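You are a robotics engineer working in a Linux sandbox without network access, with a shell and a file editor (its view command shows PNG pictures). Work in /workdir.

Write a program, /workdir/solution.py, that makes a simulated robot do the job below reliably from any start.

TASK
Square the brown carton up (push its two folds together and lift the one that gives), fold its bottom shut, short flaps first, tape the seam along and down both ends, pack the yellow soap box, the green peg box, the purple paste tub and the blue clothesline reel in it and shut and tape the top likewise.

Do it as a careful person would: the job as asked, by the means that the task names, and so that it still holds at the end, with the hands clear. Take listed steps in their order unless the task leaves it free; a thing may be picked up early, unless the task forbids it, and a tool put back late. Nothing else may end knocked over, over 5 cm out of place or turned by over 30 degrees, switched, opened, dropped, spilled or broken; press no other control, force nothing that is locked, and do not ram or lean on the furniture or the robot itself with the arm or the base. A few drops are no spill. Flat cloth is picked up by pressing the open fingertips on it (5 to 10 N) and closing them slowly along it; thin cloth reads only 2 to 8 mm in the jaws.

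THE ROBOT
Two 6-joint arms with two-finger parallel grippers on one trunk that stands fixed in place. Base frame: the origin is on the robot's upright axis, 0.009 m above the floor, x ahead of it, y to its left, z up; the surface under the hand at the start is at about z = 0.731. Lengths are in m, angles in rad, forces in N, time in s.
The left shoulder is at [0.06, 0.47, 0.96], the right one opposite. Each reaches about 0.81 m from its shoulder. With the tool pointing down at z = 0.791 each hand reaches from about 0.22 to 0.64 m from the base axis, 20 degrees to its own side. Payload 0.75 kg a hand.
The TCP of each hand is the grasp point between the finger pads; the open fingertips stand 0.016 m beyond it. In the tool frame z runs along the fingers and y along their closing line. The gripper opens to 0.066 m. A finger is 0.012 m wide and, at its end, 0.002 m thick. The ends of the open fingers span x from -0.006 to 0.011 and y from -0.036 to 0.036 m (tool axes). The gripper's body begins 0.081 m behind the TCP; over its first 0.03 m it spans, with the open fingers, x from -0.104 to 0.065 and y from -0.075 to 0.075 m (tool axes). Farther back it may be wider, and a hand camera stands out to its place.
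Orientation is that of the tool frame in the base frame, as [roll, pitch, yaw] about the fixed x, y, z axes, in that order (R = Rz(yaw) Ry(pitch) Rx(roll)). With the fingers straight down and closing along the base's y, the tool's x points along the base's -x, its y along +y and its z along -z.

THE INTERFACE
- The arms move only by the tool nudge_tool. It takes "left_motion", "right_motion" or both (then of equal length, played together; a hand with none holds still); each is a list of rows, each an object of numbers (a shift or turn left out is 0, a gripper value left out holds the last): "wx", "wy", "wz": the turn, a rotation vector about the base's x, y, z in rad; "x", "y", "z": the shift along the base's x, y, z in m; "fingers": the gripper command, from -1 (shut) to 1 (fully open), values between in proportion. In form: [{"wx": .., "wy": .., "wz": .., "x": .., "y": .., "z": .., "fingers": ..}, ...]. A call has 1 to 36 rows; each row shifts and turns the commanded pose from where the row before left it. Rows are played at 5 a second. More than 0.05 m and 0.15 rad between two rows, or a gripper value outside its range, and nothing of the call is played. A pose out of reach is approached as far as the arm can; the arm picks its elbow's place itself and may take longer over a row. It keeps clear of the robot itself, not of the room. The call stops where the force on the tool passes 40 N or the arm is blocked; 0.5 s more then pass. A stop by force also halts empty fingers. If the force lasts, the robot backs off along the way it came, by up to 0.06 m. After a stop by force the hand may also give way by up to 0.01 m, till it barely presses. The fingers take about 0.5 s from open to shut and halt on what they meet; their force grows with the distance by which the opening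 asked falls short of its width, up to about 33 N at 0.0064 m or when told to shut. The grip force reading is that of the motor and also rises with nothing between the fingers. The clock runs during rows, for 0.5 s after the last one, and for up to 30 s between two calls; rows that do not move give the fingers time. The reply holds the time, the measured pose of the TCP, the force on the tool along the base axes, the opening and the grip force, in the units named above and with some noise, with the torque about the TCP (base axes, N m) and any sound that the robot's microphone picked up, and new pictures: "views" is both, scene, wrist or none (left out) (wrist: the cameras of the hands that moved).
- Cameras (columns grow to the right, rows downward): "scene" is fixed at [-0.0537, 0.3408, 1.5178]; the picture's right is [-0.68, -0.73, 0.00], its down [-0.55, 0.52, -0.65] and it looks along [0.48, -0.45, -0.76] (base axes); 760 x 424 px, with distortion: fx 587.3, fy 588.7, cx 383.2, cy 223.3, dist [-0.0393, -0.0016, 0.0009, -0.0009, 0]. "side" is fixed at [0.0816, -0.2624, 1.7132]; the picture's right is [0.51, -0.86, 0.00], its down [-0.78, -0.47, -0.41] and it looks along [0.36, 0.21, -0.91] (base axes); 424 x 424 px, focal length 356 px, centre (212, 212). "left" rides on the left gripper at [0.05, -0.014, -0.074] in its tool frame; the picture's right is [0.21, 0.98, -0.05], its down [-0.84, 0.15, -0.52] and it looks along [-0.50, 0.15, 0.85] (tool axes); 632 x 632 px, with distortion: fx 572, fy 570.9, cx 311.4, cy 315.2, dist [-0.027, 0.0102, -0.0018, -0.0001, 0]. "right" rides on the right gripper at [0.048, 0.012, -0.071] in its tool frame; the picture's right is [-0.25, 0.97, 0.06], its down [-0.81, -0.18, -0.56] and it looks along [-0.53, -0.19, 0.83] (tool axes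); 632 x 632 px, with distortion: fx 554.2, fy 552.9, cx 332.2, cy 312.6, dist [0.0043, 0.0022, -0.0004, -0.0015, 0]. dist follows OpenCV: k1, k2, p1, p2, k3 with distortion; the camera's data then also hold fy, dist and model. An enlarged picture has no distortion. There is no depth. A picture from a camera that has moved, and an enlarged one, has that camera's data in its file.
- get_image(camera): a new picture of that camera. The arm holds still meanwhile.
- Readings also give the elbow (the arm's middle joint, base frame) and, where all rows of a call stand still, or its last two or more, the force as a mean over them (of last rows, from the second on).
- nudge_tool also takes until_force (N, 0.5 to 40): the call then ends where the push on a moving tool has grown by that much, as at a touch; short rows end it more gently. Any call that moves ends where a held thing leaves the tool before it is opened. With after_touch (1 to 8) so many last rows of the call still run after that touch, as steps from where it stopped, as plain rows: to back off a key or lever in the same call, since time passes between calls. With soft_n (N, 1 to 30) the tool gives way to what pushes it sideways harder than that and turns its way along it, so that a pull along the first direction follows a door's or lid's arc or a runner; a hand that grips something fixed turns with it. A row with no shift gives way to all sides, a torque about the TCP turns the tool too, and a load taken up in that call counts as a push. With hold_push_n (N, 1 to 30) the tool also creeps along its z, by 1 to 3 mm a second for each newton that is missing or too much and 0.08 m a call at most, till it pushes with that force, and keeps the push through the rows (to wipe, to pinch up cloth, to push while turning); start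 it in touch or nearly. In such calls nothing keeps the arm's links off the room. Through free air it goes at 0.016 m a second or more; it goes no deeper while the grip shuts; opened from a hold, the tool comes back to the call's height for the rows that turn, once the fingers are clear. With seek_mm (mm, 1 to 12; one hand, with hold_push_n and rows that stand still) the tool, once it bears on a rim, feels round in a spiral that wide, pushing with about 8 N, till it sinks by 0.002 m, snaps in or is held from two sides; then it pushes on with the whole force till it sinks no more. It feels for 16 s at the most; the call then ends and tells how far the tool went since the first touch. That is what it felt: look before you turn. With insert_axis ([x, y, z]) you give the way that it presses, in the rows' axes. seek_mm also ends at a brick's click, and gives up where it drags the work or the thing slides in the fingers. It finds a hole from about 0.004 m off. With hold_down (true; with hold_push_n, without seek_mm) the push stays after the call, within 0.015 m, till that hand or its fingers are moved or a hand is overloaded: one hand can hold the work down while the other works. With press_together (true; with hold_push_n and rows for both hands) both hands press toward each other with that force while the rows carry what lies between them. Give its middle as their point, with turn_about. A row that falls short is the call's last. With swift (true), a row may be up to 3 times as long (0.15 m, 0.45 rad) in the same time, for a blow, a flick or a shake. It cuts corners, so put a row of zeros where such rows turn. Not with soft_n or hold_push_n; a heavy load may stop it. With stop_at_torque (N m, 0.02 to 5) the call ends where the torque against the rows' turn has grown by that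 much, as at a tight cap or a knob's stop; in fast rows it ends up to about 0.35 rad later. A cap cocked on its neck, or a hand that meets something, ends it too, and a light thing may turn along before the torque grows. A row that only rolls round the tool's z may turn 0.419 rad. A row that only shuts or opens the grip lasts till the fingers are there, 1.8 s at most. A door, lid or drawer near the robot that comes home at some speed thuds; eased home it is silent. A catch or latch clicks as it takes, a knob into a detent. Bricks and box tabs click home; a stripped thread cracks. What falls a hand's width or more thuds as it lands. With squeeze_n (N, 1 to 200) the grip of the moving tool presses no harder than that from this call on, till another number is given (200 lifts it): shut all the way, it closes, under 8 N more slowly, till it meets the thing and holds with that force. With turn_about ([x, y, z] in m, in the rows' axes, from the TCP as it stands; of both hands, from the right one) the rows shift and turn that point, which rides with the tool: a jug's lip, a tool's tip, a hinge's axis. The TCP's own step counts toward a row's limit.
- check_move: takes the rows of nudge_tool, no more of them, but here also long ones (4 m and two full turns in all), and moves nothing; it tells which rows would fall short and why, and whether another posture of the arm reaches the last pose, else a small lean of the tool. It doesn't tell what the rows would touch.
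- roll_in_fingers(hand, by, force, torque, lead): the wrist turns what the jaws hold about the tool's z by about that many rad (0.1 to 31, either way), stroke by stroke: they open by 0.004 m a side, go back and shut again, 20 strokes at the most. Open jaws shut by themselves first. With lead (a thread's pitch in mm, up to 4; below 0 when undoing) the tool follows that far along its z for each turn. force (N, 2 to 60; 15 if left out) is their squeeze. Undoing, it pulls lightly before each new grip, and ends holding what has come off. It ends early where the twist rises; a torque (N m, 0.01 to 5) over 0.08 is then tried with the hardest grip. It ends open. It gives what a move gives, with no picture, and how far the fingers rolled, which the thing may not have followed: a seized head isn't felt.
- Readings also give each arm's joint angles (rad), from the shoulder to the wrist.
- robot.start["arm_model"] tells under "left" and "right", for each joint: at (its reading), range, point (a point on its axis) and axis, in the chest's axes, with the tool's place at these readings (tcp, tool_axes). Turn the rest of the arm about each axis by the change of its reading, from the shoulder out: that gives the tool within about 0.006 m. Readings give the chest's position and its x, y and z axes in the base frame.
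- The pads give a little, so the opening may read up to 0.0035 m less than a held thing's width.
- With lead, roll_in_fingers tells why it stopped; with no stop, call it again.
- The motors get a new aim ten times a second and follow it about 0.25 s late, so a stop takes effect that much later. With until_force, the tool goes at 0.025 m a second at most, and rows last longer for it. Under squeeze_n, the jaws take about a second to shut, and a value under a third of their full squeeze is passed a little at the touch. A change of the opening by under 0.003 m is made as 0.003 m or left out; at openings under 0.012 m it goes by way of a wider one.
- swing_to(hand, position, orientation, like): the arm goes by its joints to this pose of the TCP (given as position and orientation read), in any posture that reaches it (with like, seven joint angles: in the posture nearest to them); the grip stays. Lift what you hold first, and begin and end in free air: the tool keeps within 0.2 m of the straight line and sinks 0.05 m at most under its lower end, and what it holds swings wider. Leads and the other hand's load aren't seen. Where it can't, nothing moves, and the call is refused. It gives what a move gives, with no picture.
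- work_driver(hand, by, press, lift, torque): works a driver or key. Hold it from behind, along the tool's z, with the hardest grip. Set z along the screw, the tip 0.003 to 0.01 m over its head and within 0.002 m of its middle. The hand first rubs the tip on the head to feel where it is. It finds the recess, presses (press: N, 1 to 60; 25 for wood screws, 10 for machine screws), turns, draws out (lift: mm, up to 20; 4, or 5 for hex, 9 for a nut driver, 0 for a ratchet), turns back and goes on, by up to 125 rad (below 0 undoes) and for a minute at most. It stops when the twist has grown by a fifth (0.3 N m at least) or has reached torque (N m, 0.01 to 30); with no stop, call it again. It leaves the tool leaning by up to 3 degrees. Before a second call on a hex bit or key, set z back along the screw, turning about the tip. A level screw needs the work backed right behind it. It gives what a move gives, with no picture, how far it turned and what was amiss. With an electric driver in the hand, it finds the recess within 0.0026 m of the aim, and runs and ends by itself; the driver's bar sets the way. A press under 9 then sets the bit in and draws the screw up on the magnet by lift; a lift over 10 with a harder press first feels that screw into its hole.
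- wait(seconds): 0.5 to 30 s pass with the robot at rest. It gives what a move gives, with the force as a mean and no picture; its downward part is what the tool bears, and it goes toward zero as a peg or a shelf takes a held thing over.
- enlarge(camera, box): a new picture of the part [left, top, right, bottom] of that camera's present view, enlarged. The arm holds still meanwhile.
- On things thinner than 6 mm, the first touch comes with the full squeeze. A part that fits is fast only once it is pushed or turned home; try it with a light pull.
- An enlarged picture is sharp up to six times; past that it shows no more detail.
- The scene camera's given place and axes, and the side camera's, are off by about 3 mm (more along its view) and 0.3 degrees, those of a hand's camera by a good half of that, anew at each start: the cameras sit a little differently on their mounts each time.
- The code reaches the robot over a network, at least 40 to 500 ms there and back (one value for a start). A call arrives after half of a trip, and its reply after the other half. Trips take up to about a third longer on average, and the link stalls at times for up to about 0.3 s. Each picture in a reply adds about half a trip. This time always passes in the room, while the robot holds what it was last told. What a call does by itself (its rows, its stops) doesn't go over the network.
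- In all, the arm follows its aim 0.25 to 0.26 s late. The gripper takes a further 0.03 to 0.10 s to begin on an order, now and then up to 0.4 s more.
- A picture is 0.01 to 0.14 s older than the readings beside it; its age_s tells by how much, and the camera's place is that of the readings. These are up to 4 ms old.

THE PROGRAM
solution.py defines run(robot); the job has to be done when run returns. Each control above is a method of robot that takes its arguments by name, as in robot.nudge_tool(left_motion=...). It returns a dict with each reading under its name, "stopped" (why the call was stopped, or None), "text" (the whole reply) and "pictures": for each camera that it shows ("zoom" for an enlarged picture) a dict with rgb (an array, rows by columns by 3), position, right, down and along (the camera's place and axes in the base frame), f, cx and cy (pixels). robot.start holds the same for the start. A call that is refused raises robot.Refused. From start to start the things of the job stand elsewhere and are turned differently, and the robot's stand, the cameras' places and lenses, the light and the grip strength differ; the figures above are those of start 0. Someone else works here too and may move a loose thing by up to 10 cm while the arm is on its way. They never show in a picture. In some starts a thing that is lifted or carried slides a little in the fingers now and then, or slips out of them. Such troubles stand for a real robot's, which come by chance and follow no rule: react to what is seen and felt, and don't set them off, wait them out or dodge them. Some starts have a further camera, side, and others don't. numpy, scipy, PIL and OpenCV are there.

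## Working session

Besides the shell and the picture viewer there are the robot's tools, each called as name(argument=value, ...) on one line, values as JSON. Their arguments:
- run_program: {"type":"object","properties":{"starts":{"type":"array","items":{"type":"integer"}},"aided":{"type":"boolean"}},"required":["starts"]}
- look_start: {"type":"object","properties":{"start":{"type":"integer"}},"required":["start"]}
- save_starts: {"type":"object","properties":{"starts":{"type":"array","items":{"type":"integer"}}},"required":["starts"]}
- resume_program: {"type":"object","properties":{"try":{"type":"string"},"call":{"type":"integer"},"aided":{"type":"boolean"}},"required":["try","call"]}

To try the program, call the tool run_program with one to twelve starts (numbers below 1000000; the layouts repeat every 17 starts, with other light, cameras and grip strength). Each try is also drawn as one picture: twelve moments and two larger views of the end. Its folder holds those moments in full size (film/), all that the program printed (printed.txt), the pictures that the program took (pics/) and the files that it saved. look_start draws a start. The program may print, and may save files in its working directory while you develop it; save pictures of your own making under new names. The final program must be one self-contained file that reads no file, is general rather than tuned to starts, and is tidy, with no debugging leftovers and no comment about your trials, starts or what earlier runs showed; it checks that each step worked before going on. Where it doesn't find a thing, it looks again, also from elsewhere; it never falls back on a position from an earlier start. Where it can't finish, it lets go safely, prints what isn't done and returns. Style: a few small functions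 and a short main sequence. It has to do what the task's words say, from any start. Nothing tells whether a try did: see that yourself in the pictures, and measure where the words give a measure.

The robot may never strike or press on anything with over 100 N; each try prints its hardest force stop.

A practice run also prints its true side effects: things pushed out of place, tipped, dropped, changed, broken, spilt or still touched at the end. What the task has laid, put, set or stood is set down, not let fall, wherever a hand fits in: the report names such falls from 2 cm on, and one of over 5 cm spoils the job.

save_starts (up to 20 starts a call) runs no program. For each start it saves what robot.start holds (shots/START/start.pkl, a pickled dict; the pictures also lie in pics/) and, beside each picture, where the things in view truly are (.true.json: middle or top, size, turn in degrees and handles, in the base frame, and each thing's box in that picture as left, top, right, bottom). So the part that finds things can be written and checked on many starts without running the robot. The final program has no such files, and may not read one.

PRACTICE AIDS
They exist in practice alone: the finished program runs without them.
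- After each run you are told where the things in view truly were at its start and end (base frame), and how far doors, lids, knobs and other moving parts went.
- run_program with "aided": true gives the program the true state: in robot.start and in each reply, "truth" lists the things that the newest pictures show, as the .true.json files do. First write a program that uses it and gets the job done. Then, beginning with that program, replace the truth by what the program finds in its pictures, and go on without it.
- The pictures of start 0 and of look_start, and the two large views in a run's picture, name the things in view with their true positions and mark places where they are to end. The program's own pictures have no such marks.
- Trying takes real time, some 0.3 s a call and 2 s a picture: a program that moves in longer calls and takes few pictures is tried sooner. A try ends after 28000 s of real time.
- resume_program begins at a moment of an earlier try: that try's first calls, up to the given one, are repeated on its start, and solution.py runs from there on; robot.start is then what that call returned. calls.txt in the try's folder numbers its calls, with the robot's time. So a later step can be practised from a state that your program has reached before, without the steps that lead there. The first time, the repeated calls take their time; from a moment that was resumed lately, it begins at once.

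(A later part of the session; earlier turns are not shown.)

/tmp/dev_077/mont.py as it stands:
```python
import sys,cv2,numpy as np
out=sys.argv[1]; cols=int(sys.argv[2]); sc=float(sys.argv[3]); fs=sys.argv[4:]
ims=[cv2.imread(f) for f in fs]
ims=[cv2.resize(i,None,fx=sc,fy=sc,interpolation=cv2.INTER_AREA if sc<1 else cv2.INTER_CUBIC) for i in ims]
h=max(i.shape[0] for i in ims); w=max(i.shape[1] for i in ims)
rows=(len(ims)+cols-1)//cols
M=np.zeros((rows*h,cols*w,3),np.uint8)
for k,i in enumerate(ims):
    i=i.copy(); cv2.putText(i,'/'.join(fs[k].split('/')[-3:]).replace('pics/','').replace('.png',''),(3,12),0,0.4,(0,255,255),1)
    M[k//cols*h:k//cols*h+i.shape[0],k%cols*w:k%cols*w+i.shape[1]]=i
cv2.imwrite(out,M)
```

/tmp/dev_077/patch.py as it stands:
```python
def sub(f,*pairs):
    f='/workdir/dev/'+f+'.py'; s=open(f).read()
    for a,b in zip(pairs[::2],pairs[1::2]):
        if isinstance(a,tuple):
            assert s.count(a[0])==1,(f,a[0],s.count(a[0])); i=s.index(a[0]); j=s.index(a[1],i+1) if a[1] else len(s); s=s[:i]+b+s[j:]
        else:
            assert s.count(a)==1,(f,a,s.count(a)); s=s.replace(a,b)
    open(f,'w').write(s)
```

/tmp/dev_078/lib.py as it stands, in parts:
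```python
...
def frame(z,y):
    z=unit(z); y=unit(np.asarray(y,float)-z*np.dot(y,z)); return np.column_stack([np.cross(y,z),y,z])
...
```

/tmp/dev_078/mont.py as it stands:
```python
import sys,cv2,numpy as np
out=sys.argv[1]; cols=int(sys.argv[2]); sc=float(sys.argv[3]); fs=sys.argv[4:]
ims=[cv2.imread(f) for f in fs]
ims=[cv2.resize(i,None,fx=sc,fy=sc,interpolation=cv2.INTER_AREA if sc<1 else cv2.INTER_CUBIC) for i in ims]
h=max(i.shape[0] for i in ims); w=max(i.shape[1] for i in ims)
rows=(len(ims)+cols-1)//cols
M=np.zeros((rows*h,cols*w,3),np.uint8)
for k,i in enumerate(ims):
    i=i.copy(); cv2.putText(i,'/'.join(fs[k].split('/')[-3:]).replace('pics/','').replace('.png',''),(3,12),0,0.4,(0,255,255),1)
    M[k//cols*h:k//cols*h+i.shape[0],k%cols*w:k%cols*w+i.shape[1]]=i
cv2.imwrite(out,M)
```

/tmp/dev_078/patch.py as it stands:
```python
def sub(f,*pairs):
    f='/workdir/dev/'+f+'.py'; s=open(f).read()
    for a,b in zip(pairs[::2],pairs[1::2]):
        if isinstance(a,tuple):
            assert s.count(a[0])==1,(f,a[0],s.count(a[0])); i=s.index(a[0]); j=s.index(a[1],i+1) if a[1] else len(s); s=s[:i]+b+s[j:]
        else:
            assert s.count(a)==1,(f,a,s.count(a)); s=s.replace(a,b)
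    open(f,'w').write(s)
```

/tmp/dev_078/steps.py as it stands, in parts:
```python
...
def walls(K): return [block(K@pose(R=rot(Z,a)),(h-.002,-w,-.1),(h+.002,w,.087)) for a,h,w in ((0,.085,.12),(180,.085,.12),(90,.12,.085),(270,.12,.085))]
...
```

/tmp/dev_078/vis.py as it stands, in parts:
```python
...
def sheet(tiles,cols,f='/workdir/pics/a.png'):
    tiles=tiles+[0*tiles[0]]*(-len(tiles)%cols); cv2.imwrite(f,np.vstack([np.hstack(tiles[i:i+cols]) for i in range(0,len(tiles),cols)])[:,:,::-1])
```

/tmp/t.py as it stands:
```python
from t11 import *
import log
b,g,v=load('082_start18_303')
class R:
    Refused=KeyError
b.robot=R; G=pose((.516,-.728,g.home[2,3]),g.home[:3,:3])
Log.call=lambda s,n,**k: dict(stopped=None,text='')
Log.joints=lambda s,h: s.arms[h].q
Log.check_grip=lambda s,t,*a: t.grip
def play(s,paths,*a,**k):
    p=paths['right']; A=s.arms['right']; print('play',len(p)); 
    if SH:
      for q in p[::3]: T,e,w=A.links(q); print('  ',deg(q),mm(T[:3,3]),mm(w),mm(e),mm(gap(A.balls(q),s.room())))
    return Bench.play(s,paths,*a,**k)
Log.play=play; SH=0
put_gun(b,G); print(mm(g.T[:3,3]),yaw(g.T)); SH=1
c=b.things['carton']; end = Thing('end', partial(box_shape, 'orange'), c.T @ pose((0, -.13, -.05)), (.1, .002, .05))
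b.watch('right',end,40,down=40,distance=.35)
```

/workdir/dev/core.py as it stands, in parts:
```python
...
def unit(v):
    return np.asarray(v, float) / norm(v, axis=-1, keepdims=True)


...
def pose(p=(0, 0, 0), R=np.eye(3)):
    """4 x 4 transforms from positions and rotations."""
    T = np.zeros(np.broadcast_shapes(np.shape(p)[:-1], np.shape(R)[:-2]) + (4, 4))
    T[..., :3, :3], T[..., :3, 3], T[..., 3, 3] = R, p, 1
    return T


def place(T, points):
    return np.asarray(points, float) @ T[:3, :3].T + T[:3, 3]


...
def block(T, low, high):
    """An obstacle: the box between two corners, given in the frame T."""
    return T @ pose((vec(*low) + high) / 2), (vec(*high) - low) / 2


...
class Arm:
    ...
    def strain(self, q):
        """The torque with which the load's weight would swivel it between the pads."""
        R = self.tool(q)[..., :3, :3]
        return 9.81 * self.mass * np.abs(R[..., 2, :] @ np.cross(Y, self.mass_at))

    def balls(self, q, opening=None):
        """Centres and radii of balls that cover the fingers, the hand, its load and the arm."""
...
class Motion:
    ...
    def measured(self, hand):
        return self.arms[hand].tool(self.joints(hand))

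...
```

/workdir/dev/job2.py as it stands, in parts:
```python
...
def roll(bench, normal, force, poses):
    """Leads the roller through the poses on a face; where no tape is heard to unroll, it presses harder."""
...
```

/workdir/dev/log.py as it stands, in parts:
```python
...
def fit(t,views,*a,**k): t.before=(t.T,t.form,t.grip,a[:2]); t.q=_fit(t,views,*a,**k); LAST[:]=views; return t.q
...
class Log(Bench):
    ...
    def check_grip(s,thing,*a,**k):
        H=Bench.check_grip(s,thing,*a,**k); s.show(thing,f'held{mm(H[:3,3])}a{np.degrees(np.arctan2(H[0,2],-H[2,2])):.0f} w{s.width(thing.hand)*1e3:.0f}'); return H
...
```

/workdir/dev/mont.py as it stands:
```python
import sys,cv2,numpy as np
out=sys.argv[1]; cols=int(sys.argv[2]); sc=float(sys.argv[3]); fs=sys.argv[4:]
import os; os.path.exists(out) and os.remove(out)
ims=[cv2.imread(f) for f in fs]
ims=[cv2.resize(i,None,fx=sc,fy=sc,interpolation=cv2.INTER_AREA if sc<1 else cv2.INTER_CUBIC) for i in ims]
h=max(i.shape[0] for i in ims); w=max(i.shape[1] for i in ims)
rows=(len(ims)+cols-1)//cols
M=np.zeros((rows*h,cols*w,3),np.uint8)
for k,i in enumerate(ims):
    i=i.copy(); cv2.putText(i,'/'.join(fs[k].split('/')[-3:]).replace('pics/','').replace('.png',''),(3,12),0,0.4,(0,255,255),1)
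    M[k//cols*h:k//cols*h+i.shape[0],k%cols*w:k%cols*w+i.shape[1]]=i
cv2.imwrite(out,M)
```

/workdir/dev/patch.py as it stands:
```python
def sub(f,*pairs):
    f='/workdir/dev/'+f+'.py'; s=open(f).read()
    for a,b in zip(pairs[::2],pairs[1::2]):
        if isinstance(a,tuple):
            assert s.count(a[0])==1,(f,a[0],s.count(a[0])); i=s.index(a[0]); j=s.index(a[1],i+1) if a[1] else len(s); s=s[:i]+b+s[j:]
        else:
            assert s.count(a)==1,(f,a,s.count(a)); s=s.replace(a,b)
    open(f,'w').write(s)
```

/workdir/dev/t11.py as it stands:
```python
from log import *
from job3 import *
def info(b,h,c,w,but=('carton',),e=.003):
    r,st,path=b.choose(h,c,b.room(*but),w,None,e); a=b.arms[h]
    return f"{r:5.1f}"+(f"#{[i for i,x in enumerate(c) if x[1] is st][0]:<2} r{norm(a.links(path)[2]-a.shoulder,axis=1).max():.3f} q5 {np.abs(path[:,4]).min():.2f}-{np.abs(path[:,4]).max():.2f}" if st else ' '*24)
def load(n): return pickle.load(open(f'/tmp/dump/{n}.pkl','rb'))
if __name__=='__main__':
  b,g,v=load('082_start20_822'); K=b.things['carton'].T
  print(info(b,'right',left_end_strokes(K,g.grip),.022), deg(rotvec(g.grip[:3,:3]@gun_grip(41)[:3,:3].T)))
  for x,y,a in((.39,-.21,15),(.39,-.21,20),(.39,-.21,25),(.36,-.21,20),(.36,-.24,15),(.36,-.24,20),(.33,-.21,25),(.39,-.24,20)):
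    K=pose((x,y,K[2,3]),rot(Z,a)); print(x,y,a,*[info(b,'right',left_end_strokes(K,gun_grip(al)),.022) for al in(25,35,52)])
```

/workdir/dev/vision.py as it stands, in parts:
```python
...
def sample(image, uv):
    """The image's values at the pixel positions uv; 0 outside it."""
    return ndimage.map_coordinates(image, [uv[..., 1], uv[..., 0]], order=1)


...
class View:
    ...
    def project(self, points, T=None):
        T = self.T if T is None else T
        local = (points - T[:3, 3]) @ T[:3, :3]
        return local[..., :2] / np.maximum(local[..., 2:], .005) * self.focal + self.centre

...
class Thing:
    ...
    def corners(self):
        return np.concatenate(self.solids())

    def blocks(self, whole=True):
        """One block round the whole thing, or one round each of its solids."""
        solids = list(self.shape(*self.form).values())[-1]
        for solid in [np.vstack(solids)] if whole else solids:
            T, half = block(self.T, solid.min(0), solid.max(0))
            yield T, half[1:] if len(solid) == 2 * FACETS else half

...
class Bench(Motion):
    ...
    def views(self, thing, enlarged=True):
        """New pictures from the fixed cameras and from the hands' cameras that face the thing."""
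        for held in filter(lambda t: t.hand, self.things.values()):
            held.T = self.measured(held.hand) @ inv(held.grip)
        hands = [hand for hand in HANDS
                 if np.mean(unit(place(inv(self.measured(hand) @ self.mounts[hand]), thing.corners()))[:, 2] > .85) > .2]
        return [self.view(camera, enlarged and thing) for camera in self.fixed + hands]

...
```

View /workdir/runs/082_start18/film/07_821s.png

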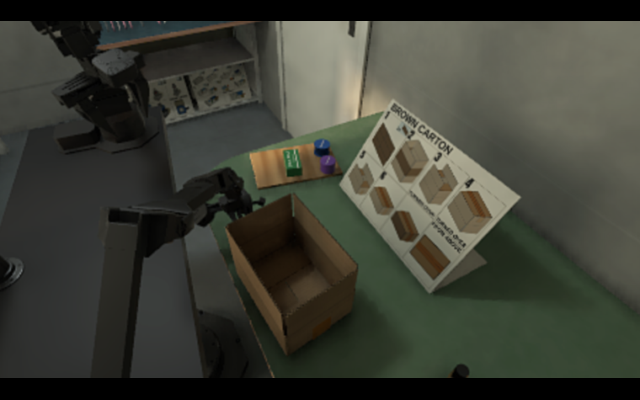

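```bash
cd /workdir/dev && cp /tmp/t.py t.py && python3 t.py
```

```text
play 59
play 21
play 2
play 9
(518 -718 774) 67.2654200355546Traceback (most recent call last):
  File "/workdir/dev/t.py", line 18, in <module>
    b.watch('right',end,40,down=40,distance=.35)
    ~~~~~~~^^^^^^^^^^^^^^^^^^^^^^^^^^^^^^^^^^^^^
  File "/workdir/dev/vision.py", line 435, in watch
    eyes = [self.first[camera].T[:3, 3] for camera in self.fixed]
            ~~~~~~~~~~^^^^^^^^
TypeError: 'NoneType' object is not subscriptable
```

```bash
cd /workdir/dev && sed -i 's/^b.robot=R;/b.first={x.camera:x for x in v}; b.robot=R;/' t.py && python3 t.py
```

```text
play 59
play 21
play 2
play 9
(518 -718 774) 67.2654200355546
play 18
   (-35 44 66 28 79 69) (533 -685 858) (499 -773 1035) (266 -612 1136) (45)
   (-35 41 69 19 70 68) (523 -723 852) (487 -772 1042) (258 -610 1147) (45)
   (-36 37 75 5 57 66) (510 -780 858) (470 -769 1053) (244 -605 1163) (45)
   (-37 33 80 -8 44 64) (502 -829 880) (451 -766 1063) (230 -599 1179) (45)
   (-38 29 85 -22 31 62) (500 -863 915) (432 -761 1072) (216 -592 1193) (45)
   (-39 25 90 -35 19 59) (506 -878 953) (413 -755 1080) (201 -584 1206) (45)
play 18
   (-41 17 100 -62 -7 55) (524 -841 1011) (372 -739 1092) (170 -565 1229) (45)
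   (-42 13 105 -76 -20 53) (525 -795 1021) (351 -730 1096) (154 -554 1239) (45)
   (-43 9 110 -90 -33 51) (512 -738 1017) (330 -719 1099) (138 -542 1247) (45)
   (-44 5 116 -103 -46 49) (481 -677 1001) (310 -707 1100) (123 -530 1253) (45)
   (-44 1 121 -117 -59 47) (430 -619 981) (289 -695 1100) (107 -516 1259) (45)
   (-45 -3 126 -130 -72 45) (362 -569 963) (268 -681 1099) (92 -502 1262) (45)
```

```bash
cd /workdir/runs/082_start18/pics; ls *.png | sed -n 1,32p | tr '\n' ' '; python3 /workdir/dev/mont.py /workdir/pics/a.png 3 .65 $(ls *_right.png | sed -n '3p;6p;9p;10p') 000_scene.png 000_side.png; grep -n "swing\|refus" ../calls.txt | tr '\n' ';' | cut -c1-900
```

```text
000_left.png 000_right.png 000_scene.png 000_side.png 004_scene.png 005_side.png 006_right.png 010_left.png 013_left.png 018_left.png 020_left.png 023_left.png 025_left.png 028_right.png 030_right.png 034_right.png 037_right.png 039_right.png 042_right.png 043_zoom.png 044_zoom.png 046_scene.png 047_side.png 048_left.png 049_right.png 052_scene.png 053_side.png 054_left.png 055_scene.png 056_right.png 057_left.png 058_side.png 2:2 5.2 s swing_to;7:7 12.8 s swing_to;166:166 399.3 s swing_to;187:187 426.6 s swing_to;213:213 523.4 s swing_to;283:283 622.2 s swing_to;313:313 685.8 s swing_to;316:316 692.7 s swing_to;319:319 699.2 s swing_to;335:335 722.3 s swing_to;339:339 730.8 s swing_to;357:357 770.6 s swing_to;448:448 905.8 s swing_to;690:690 1341.6 s swing_to;691:691 1343.3 s swing_to;718:718 1438.4 s swing_to;789:789 1538.6 s swing_to;821:821 1602.0 s swing_to;825:825 1614.2 s swing_to;
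```

View /workdir/pics/a.png

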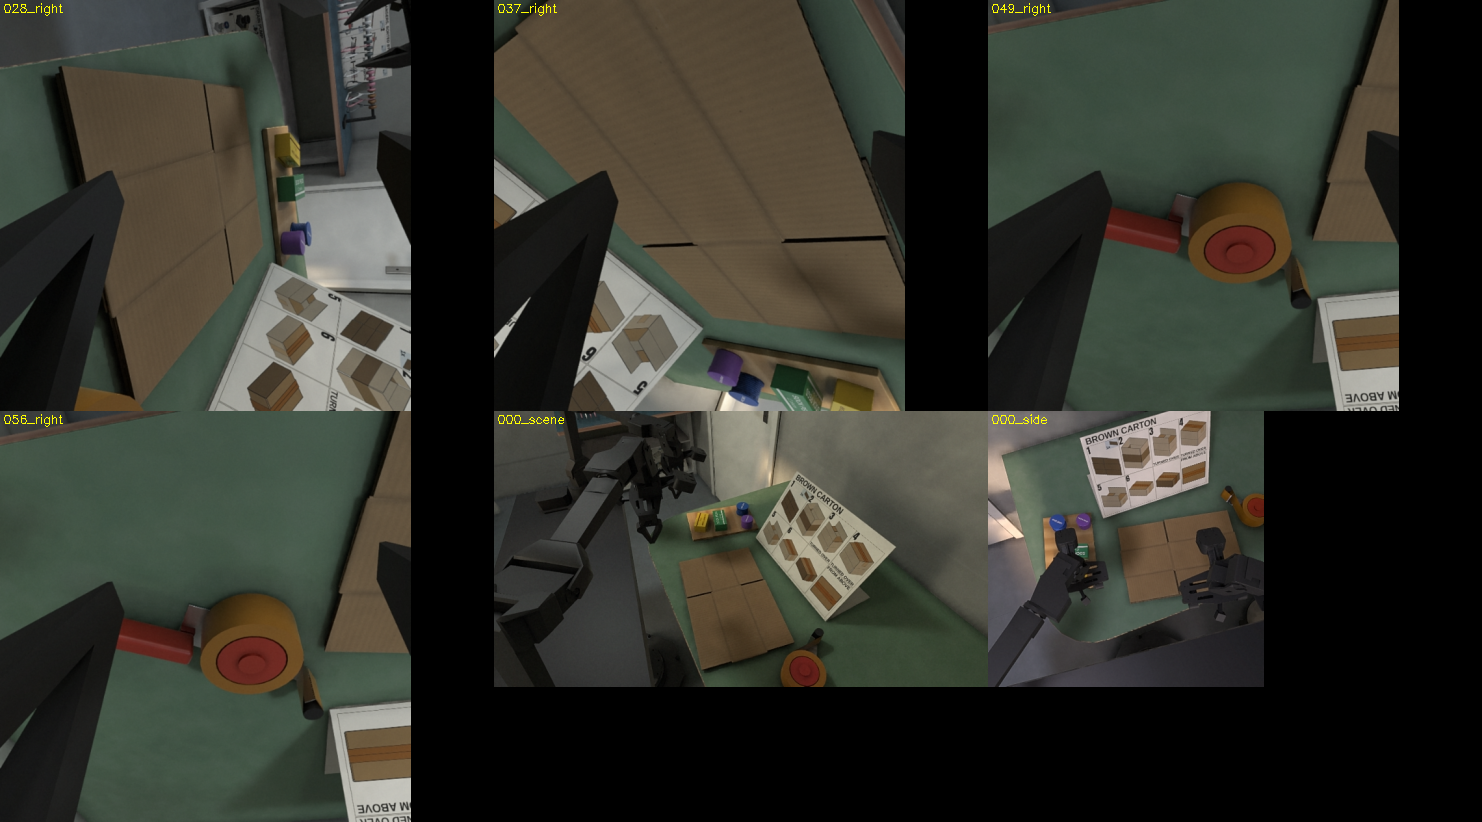

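```bash
cd /workdir; python3 - <<'E'
import pickle,numpy as np
for n in list(range(34))+[40,41,57]:
    s=pickle.load(open(f'shots/{n}/start.pkl','rb')); print(n,np.round(np.array(s['pictures']['scene']['position'])*100).astype(int),end='; ')
E
echo; grep -n "31[013]\]" runs/082_start18/log.txt; cat runs/082_start18/printed.txt | head -5 | cut -c1-300; cd runs/082_start18/pics; ls *.png | awk -F_ '$1>385 && $1<490' | tr '\n' ' '
```

```text
0 [ -5  34 152]; 1 [ 34 -63 152]; 2 [ 27 -73 156]; 3 [ 14 -71 144]; 4 [-13  21 151]; 5 [ 24 -54 161]; 6 [ 71 -39 160]; 7 [ 17 -77 147]; 8 [  4  49 153]; 9 [ 39  93 153]; 10 [ 19 -69 152]; 11 [ 11 -82 150]; 12 [-18  65 163]; 13 [ 61  59 131]; 14 [ 14  58 142]; 15 [ 14 -73 151]; 16 [ 21  56 145]; 17 [ -3  64 178]; 18 [ 28 -62 151]; 19 [ 50  63 140]; 20 [ 23 -67 152]; 21 [-29   6 188]; 22 [ 14 -62 150]; 23 [ 26 -64 142]; 24 [-56  99 218]; 25 [ -1  41 156]; 26 [ 86  38 138]; 27 [ 78  28 152]; 28 [ 39  47 144]; 29 [ 75  35 136]; 30 [-16  45 132]; 31 [ 31 -56 161]; 32 [-12  43 188]; 33 [ 13  72 178]; 40 [ 69  43 161]; 41 [ -9  86 159]; 57 [ 23 -61 144]; 
37:[310] stopped in row 10 (right hand): the arm was blocked (hand on something outside)
38:[311] stopped in row 14 (right hand): the arm was blocked (hand on something outside)
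39:[313] stopped (right hand): the force on the tool passed its limit at 57 N (the readings are from after the stop)
389_side.png 394_zoom.png 395_zoom.png 396_right.png 401_zoom.png 402_zoom.png 403_left.png 404_right.png 410_zoom.png 411_zoom.png 412_left.png 413_right.png 415_zoom.png 416_zoom.png 417_left.png 418_right.png 431_zoom.png 432_zoom.png 433_left.png 434_right.png 440_zoom.png 441_zoom.png 442_left.png 443_right.png 444_zoom.png 445_zoom.png 446_left.png 449_zoom.png 450_zoom.png 451_left.png 452_right.png 466_zoom.png 467_zoom.png 468_left.png 469_right.png 471_zoom.png 472_zoom.png 473_left.png 478_zoom.png 479_zoom.png 480_left.png 482_zoom.png 483_zoom.png 484_left.png 485_right.png 
```

```bash
cd /workdir/runs/082_start18/pics; python3 /workdir/dev/mont.py /workdir/pics/a.png 4 .55 010_left.png 013_left.png 018_left.png 025_left.png 403_left.png $(ls *_left.png | awk -F_ '$1>290 && $1<345' | head -3)
```

```text
(no output)
```

View /workdir/pics/a.png

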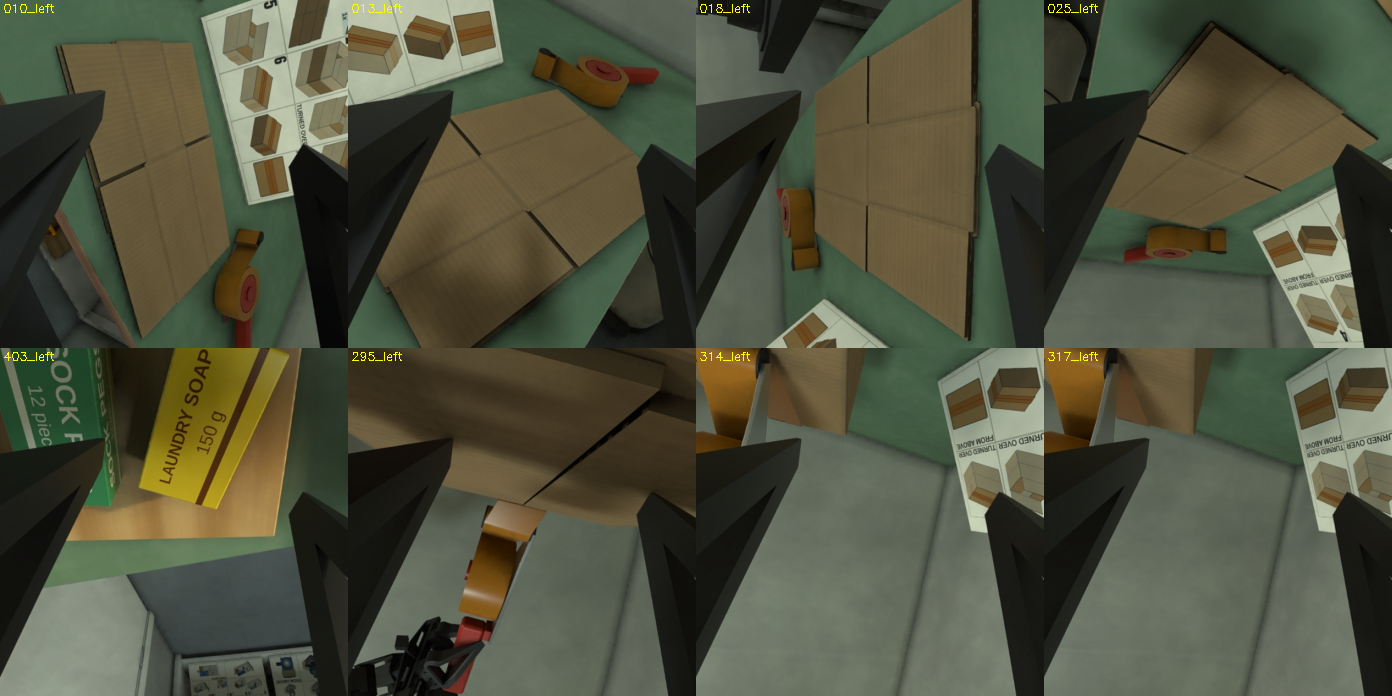

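```bash
cd /workdir/dev; cat > t.py <<'E'
from t11 import *
T=[]
for f in ['074_start11','074_start12','077_start5','082_start17','082_start18','082_start19','082_start20']:
    bs=[pickle.load(open(p,'rb')) for p in glob.glob(f'/workdir/runs/{f}/st/*_*_*.pkl')]
    if not bs: continue
    b=min(bs,key=lambda x:x[0])[1]; im=np.zeros((260,340,3),np.uint8); P=lambda p: np.int32(np.c_[120-200*p[:,1],230-200*p[:,0]])
    if getattr(b,'edge',None) is None: continue
    cv2.fillPoly(im,[P(b.edge[:,0])],(0,90,0))
    for t in b.things.values(): cv2.polylines(im,[cv2.convexHull(P(t.corners()))],1,(255,255,255))
    cv2.putText(im,f,(2,14),0,.5,(255,255,255)); T.append(im); cv2.circle(im,tuple(P(np.array([[.06,-.47]]))[0]),5,(255,0,0))
sheet(T,3)
E
python3 t.py; python3 -c "
import json;d=json.load(open('/workdir/shots/1/pics/000_scene.true.json'));d=d if isinstance(d,list) else d.get('things',d);print([t.get('name') for t in d if 'brown' not in t.get('name','')])"
```

```text
['yellow soap box', 'green peg box', 'purple paste tub', 'blue clothesline reel', 'goods board']
```

View /workdir/pics/a.png

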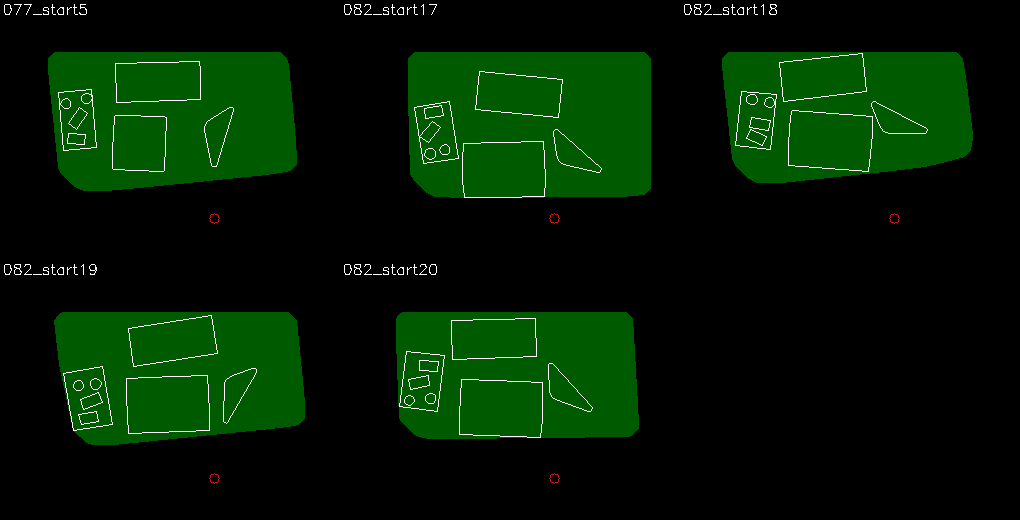

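View /workdir/pics/layouts.png

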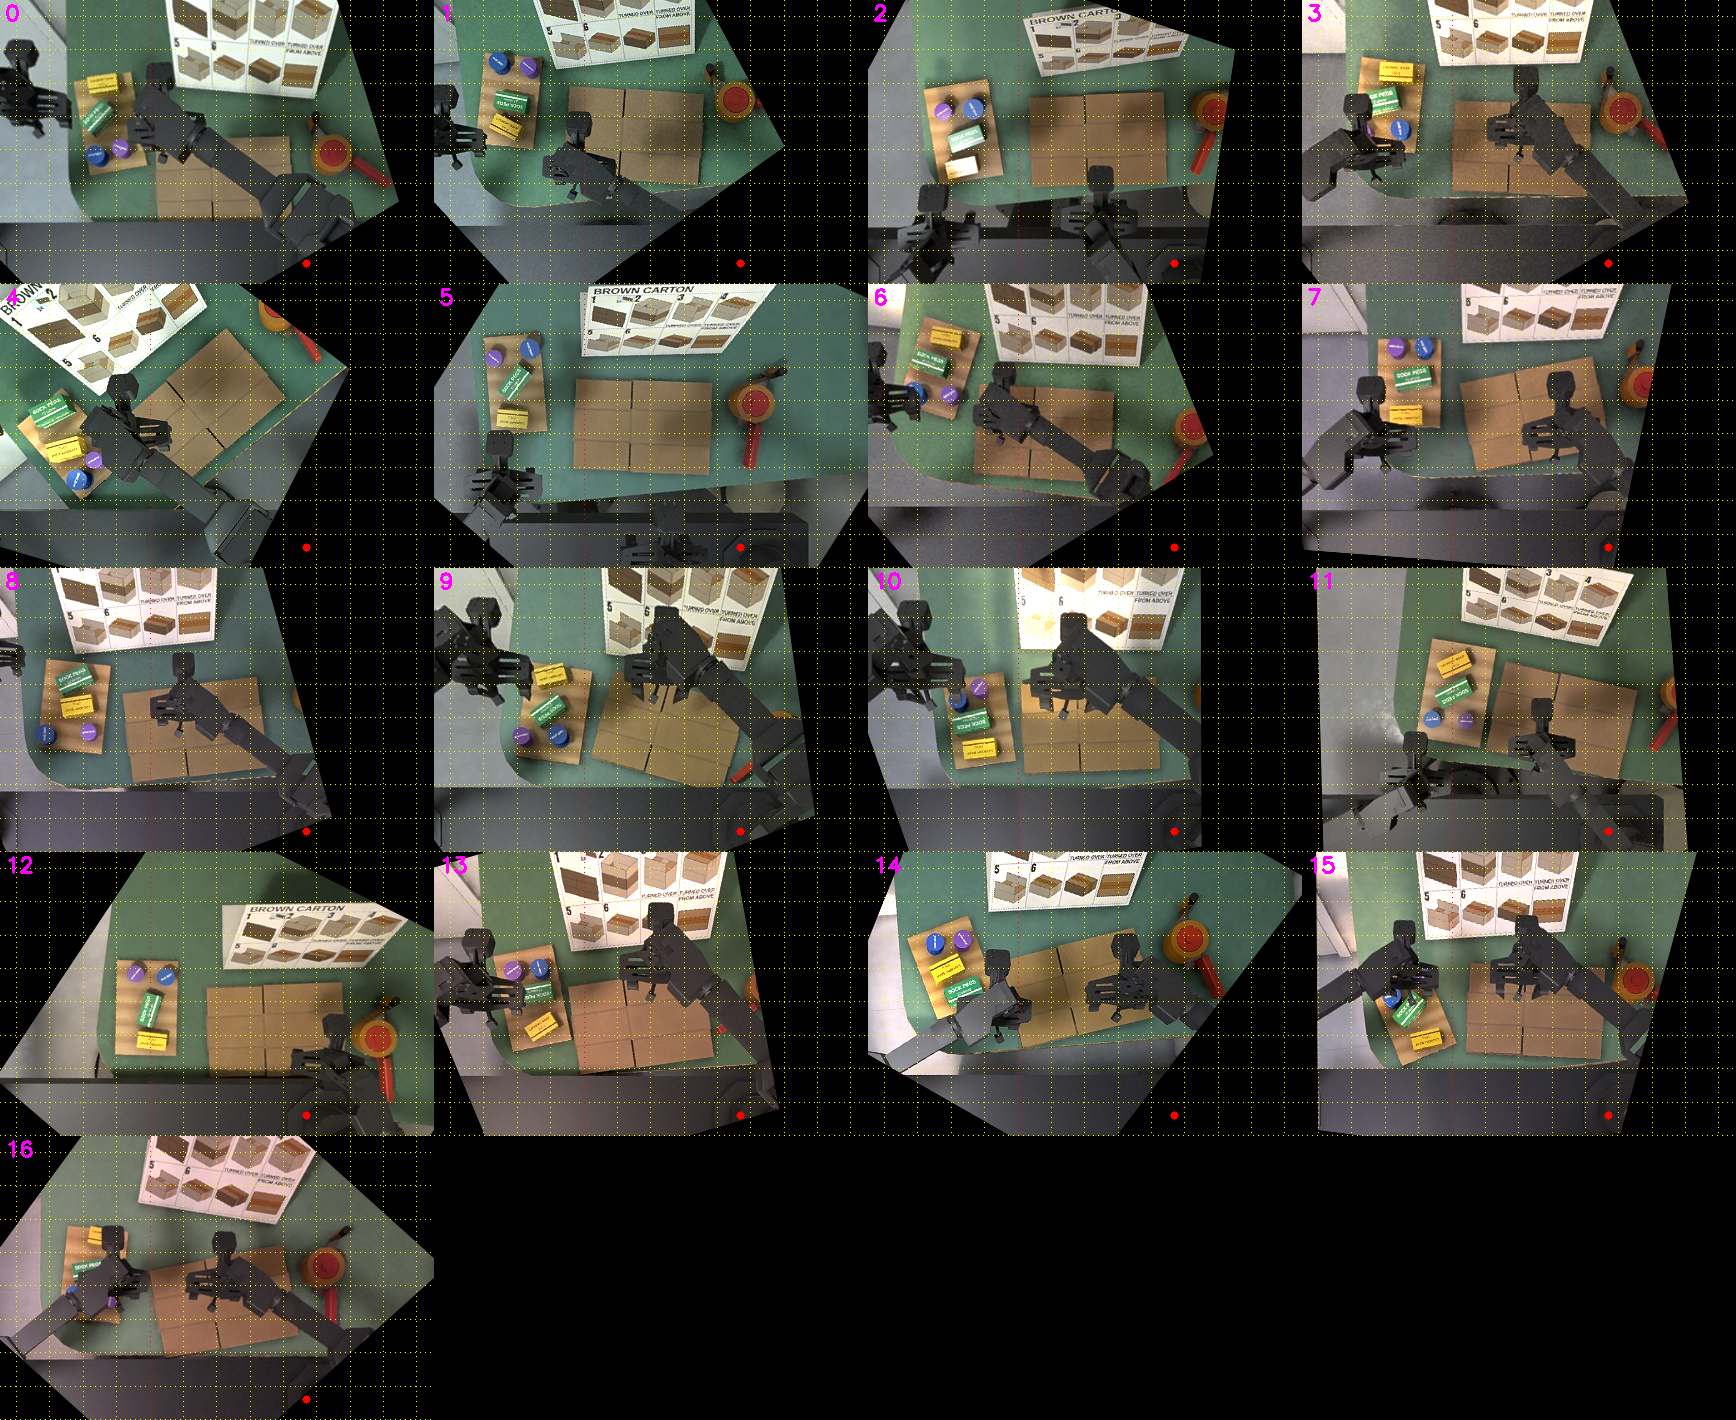

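```bash
cd /workdir; dev/l 082_start20 335 455; dev/l 082_start20 244 334 | grep -v held; dev/l 082_start18 107 228
```

```text
338 carton q0.87 (386 -234)19 err (2 2 1) r(0 0 0) -2/-1 84/90 90/90 85/90 93/93
place carton [ 390. -210.] 15 5.2 [0.  0.1 0.2 1.  0.1 2.8 0.1 0.4 0.1 0.1 0.2]
353 180 (386 -215 910) y12 t(-14 6) 1 1 0 1 0 lag (-7 0 -4) (3 6 3)
361 carton q0.81 (395 -210)13 err (2 4 1) r(0 0 0) 2/1 2/1 1/0 1/1 0/0
== 361 done: turning the carton upright
place soap b [360.   0.] 150 8.0 [0.  2.2 5.8]
372 soap b q0.78 (619 150)87 err (0 -3 -2) 0 (-2 -3 -4)
!! 374 the fingers do not get round the soap box ['pack:130', 'put_in:114', 'hand_over:106', 'pick:66']
place soap b [360.   0.] 150 7.5 [0.  2.2 5.3]
386 soap b q0.77 (620 150)87 err (-1 -3 -2) 0 (-2 -3 -4)
393 held(4 1 29)a-32 w54 soap b q0.65 (620 154)86 err (-1 -1 3) 1 (-2 -3 -4)
400 held(3 2 29)a-33 w54 soap b q0.55 (357 -2)150 err (5 1 5) 0 (-2 -3 -4)
418 soap b q0.75 (355 -2)151 err (-2 0 -2) 0 (-2 -3 -4)
426 held(2 0 27)a-15 w53 soap b q0.83 (355 -2)150 err (0 2 1) -1 (-2 -3 -4)
429 carton q0.98 (394 -211)13 err (1 2 0) r(0 0 0) 2/1 2/1 0/0 2/1 1/nan
435 held(3 -1 27)a-14 w53 soap b q0.70 (331 -158)-76 err (2 3 2) 1 (-2 -3 -4)
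451 soap b q0.70 (334 -162)-77 err (2 0 1) 1 (-2 -3 -4)
soap(-47 65 -78)t0
== 451 done: packing the soap box
place peg bo [360.   0.] 180 3.8 [0.  3.7 0.1]
455 peg bo q0.88 (535 205)101 err (4 1 -2) 0 (-2 -3 -5)
r . r +1.5 r +1.0    256 roller (-3 -117 -1) true (-3 -137 -12)
r . r . r . r .    268 roller (1 -30 13) true (-7 -30 14)
r . r . r . r .    275 roller (-1 73 14) true (-8 74 14)
278 carton q0.98 (385 -234)18 err (1 2 0) r(0 0 0) -1/-1 88/90 90/90 89/90 93/93
r . +4.5    294 roller (-13 128 -6) true (-8 134 -7)
r +3.0 r +4.0 +3.5    303 roller (-1 114 -47) true (-11 134 -70)
330 carton q0.87 (386 -234)19 err (2 2 0) r(0 0 0) -2/-1 85/90 90/90 88/90 93/93
tint 51 50 49 50 50 50 49 50 50 50 50 51 49 48 48 47 46 46 46 51 41 43 67 68 71
== 334 done: taping the bottom
108 carton q0.68 (383 -209)21 err (-4 3 2) r(0 0 0) -1/-1 2/1 3/0 1/0 2/0
== 108 done: standing it bottom up
112 carton q0.68 (384 -209)21 err (-4 3 2) r(0 0 0) -1/-1 3/1 3/0 1/0 2/0
130 short (387 -210 880) y21 t(0 0) -2 1 82 0 97 lag (1 4 -17) (0 -4 0)
138 carton q0.78 (381 -208)20 err (-6 2 2) r(0 0 0) -1/-2 1/1 95/83 1/0 59/58
[150] stopped in row 2 (right hand): the held thing left the tool
154 deep (389 -211 880) y20 t(0 0) -2 2 90 0 152 lag (-3 2 -7) (-1 5 -2)
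163 carton q0.94 (385 -209)20 err (-4 2 2) r(0 0 0) -1/-2 3/2 95/90 1/0 93/93
185 carton q0.91 (385 -211)21 err (-6 2 1) r(0 0 0) -2/-2 1/1 90/90 80/80 92/89
210 carton q0.95 (385 -211)21 err (-5 2 2) r(0 0 0) -2/-2 46/46 90/89 70/70 92/89
228 carton q0.91 (385 -210)21 err (-4 3 2) r(0 0 0) -2/-2 88/90 90/90 89/90 92/90
== 228 done: folding the bottom shut
place gun [ 516. -728.] 70 1.6 [0.  0.6 0.2]
```

```bash
cd /workdir/dev; cat > t.py <<'E'
from t11 import *
for n in ('082_start19_330','082_start20_869','082_start18_324'):
    b,c,vs=load(n); K=c.T
    spots = [(vec(0, y, .002), Z) for y in (-.108,0,.108)]+ [(vec(0, .122 * side, z), side * Y) for side, z in product((-1, 1), (-.016, -.028, -.04))]
    points = place(K, [[spot + x * X for x in (-.05, -.012, .012, .05)] for spot, _ in spots])
    for view in vs:
        uv, eye = view.project(points), place(inv(K), view.T[:3, 3])
        f=np.array([unit(eye - spot) @ normal > .2 for spot, normal in spots]); h=(sample(1. - view.hidden, uv) > .9).all(1)
        t=sample(ndimage.uniform_filter(view.chroma @ (.5, -.85),5), uv)
        print(n[-6:],view.camera,*[f"{(a[1]+a[2])*50:.0f}/{(a[0]+a[3])*50:.0f}{'' if hh else 'h'}" if ff else '-' for a,ff,hh in zip(t,f,h)])
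E
python3 t.py
```

```text
19_330 scene 83/37 92/39 85/38 - - - 110/40 108/41 75/40
19_330 side 81/38 76/38h 66/38h 70/44h 72/45h 74/45h - - -
19_330 left 93/41 106/44 108/43 - - - 129/46 132/47 58/47
19_330 right 91/41h 90/42 77/40 114/50h 118/51h 122/52h - - -
20_869 scene 77/37 78/38 80/38 85/46 87/48 74/47 - - -
20_869 side 88/37 88/38 79/37 - - - - - -
20_869 left 76/40 86/39 83/38 - - - 38/38 38/39 40/39
20_869 right - - - 100/48 103/49 106/51 - - -
18_324 scene 80/36 79/36 77/35 86/45 89/45 88/45 - - -
18_324 side 86/34 88/34 88/33 - - - 87/34 87/35 87/35
18_324 left 52/26 63/34 73/32 - - - 112/37 111/37 107/38
18_324 right - - - 46/38 48/38 53/39 - - -
```

```bash
cd /workdir/dev; cat > /tmp/p.py <<'E'
from patch import sub
sub('core',"9.81 * self.mass * np.abs(R[..., 2, :] @ np.cross(Y, self.mass_at))","9.81 * self.mass * R[..., 2, :] @ np.cross(Y, self.mass_at)",
"""        spare = gap(arm.balls(ends), blocks, other)
""","""        spare, strains = gap(arm.balls(ends), blocks, other), np.r_[-.07, .19, arm.strain(ends)]
""",
"if arm.strain(path).max() > max(.2, arm.strain(ends).max() + .01):","if np.ptp(np.r_[strains, arm.strain(path)]) > np.ptp(strains) + .01:")
sub('vision',"self.things, self.table, self.edge = {}, None, None","self.things, self.walls, self.table, self.edge = {}, [], None, None",
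"the table, the robot's shelf and all","the table, the walls, the robot's shelf and all",
"""thing.blocks(name != 'gun')
        return blocks""","""thing.blocks(name != 'gun')
        return blocks + self.walls""",
"from the things that stand on it.\"\"\"","from the things on it; its far side and right end touch walls.\"\"\"",
".1:.9:.01, -1:.6:.01",".1:1.1:.01, -1.2:.6:.01",
"""(points)[:, :2]))
""","""(points)[:, :2]))
        corners = cv2.approxPolyDP(self.edge, .015, True)[:, 0]
        for start, along in zip(corners, np.roll(corners, -1, 0) - corners):
            yaw = np.degrees(np.arctan2(*along[::-1]))
            if norm(along) > .2 and -35 < yaw < 110 and start[1] < -.5:
                self.walls.append(block(pose((*start, 0), rot(Z, yaw)), (-.6 * (yaw < 15), -.3, 0), (norm(along), 0, 2)))
""",
"""    def check_grip(self, thing, push_at=NONE):
        \"\"\"Sees how a thing lies in the fingers by now; gives the tool's pose in the thing's frame.\"\"\"
""","""    def check_grip(self, thing, push_at=NONE, guesses=()):
        \"\"\"Sees how a thing lies in the fingers by now; gives the tool's pose in the thing's frame.\"\"\"
        def fitted(grip):
            thing.T, thing.grip = tool @ inv(grip), grip
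            return thing.fit(views, IN_HAND, .03), thing.T

""",
"""        thing.fit(self.views(thing), IN_HAND, .03)
        tool = self.measured(thing.hand)
""","""        views, tool = self.views(thing), self.measured(thing.hand)
        thing.T = max(map(fitted, (thing.grip, *guesses)), key=lambda seen: seen[0])[1]
""")
E
cat > t.py <<'E'
from t11 import *
for n in (4,):
    s=pickle.load(open(f'/workdir/shots/{n}/start.pkl','rb'))
T=pickle.load(open('layouts.pkl','rb'))
for n in range(17):
    t=T[n].get('carton leaflet'); print(n,round(T[n]['brown carton']['yaw']+90),t and round((t['yaw']+180)%180-90),end='; ')
print(glob.glob('/workdir/runs/073_start*/cal.pkl'))
d=pickle.load(open('/workdir/runs/073_start4/cal.pkl','rb')); print(type(d),len(d),[type(x) for x in d])
E
python3 t.py
```

```text
0 2 -5; 1 -4 None; 2 2 None; 3 -2 None; 4 41 40; 5 -2 1; 6 -4 -2; 7 11 2; 8 7 6; 9 -16 -7; 10 2 -1; 11 -13 None; 12 2 1; 13 8 6; 14 14 None; 15 -3 3; 16 10 -9; ['/workdir/runs/073_start7/cal.pkl', '/workdir/runs/073_start30/cal.pkl', '/workdir/runs/073_start4/cal.pkl', '/workdir/runs/073_start5/cal.pkl']
<class 'tuple'> 5 [<class 'log.Log'>, <class 'list'>, <class 'list'>, <class 'list'>, <class 'list'>]
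```

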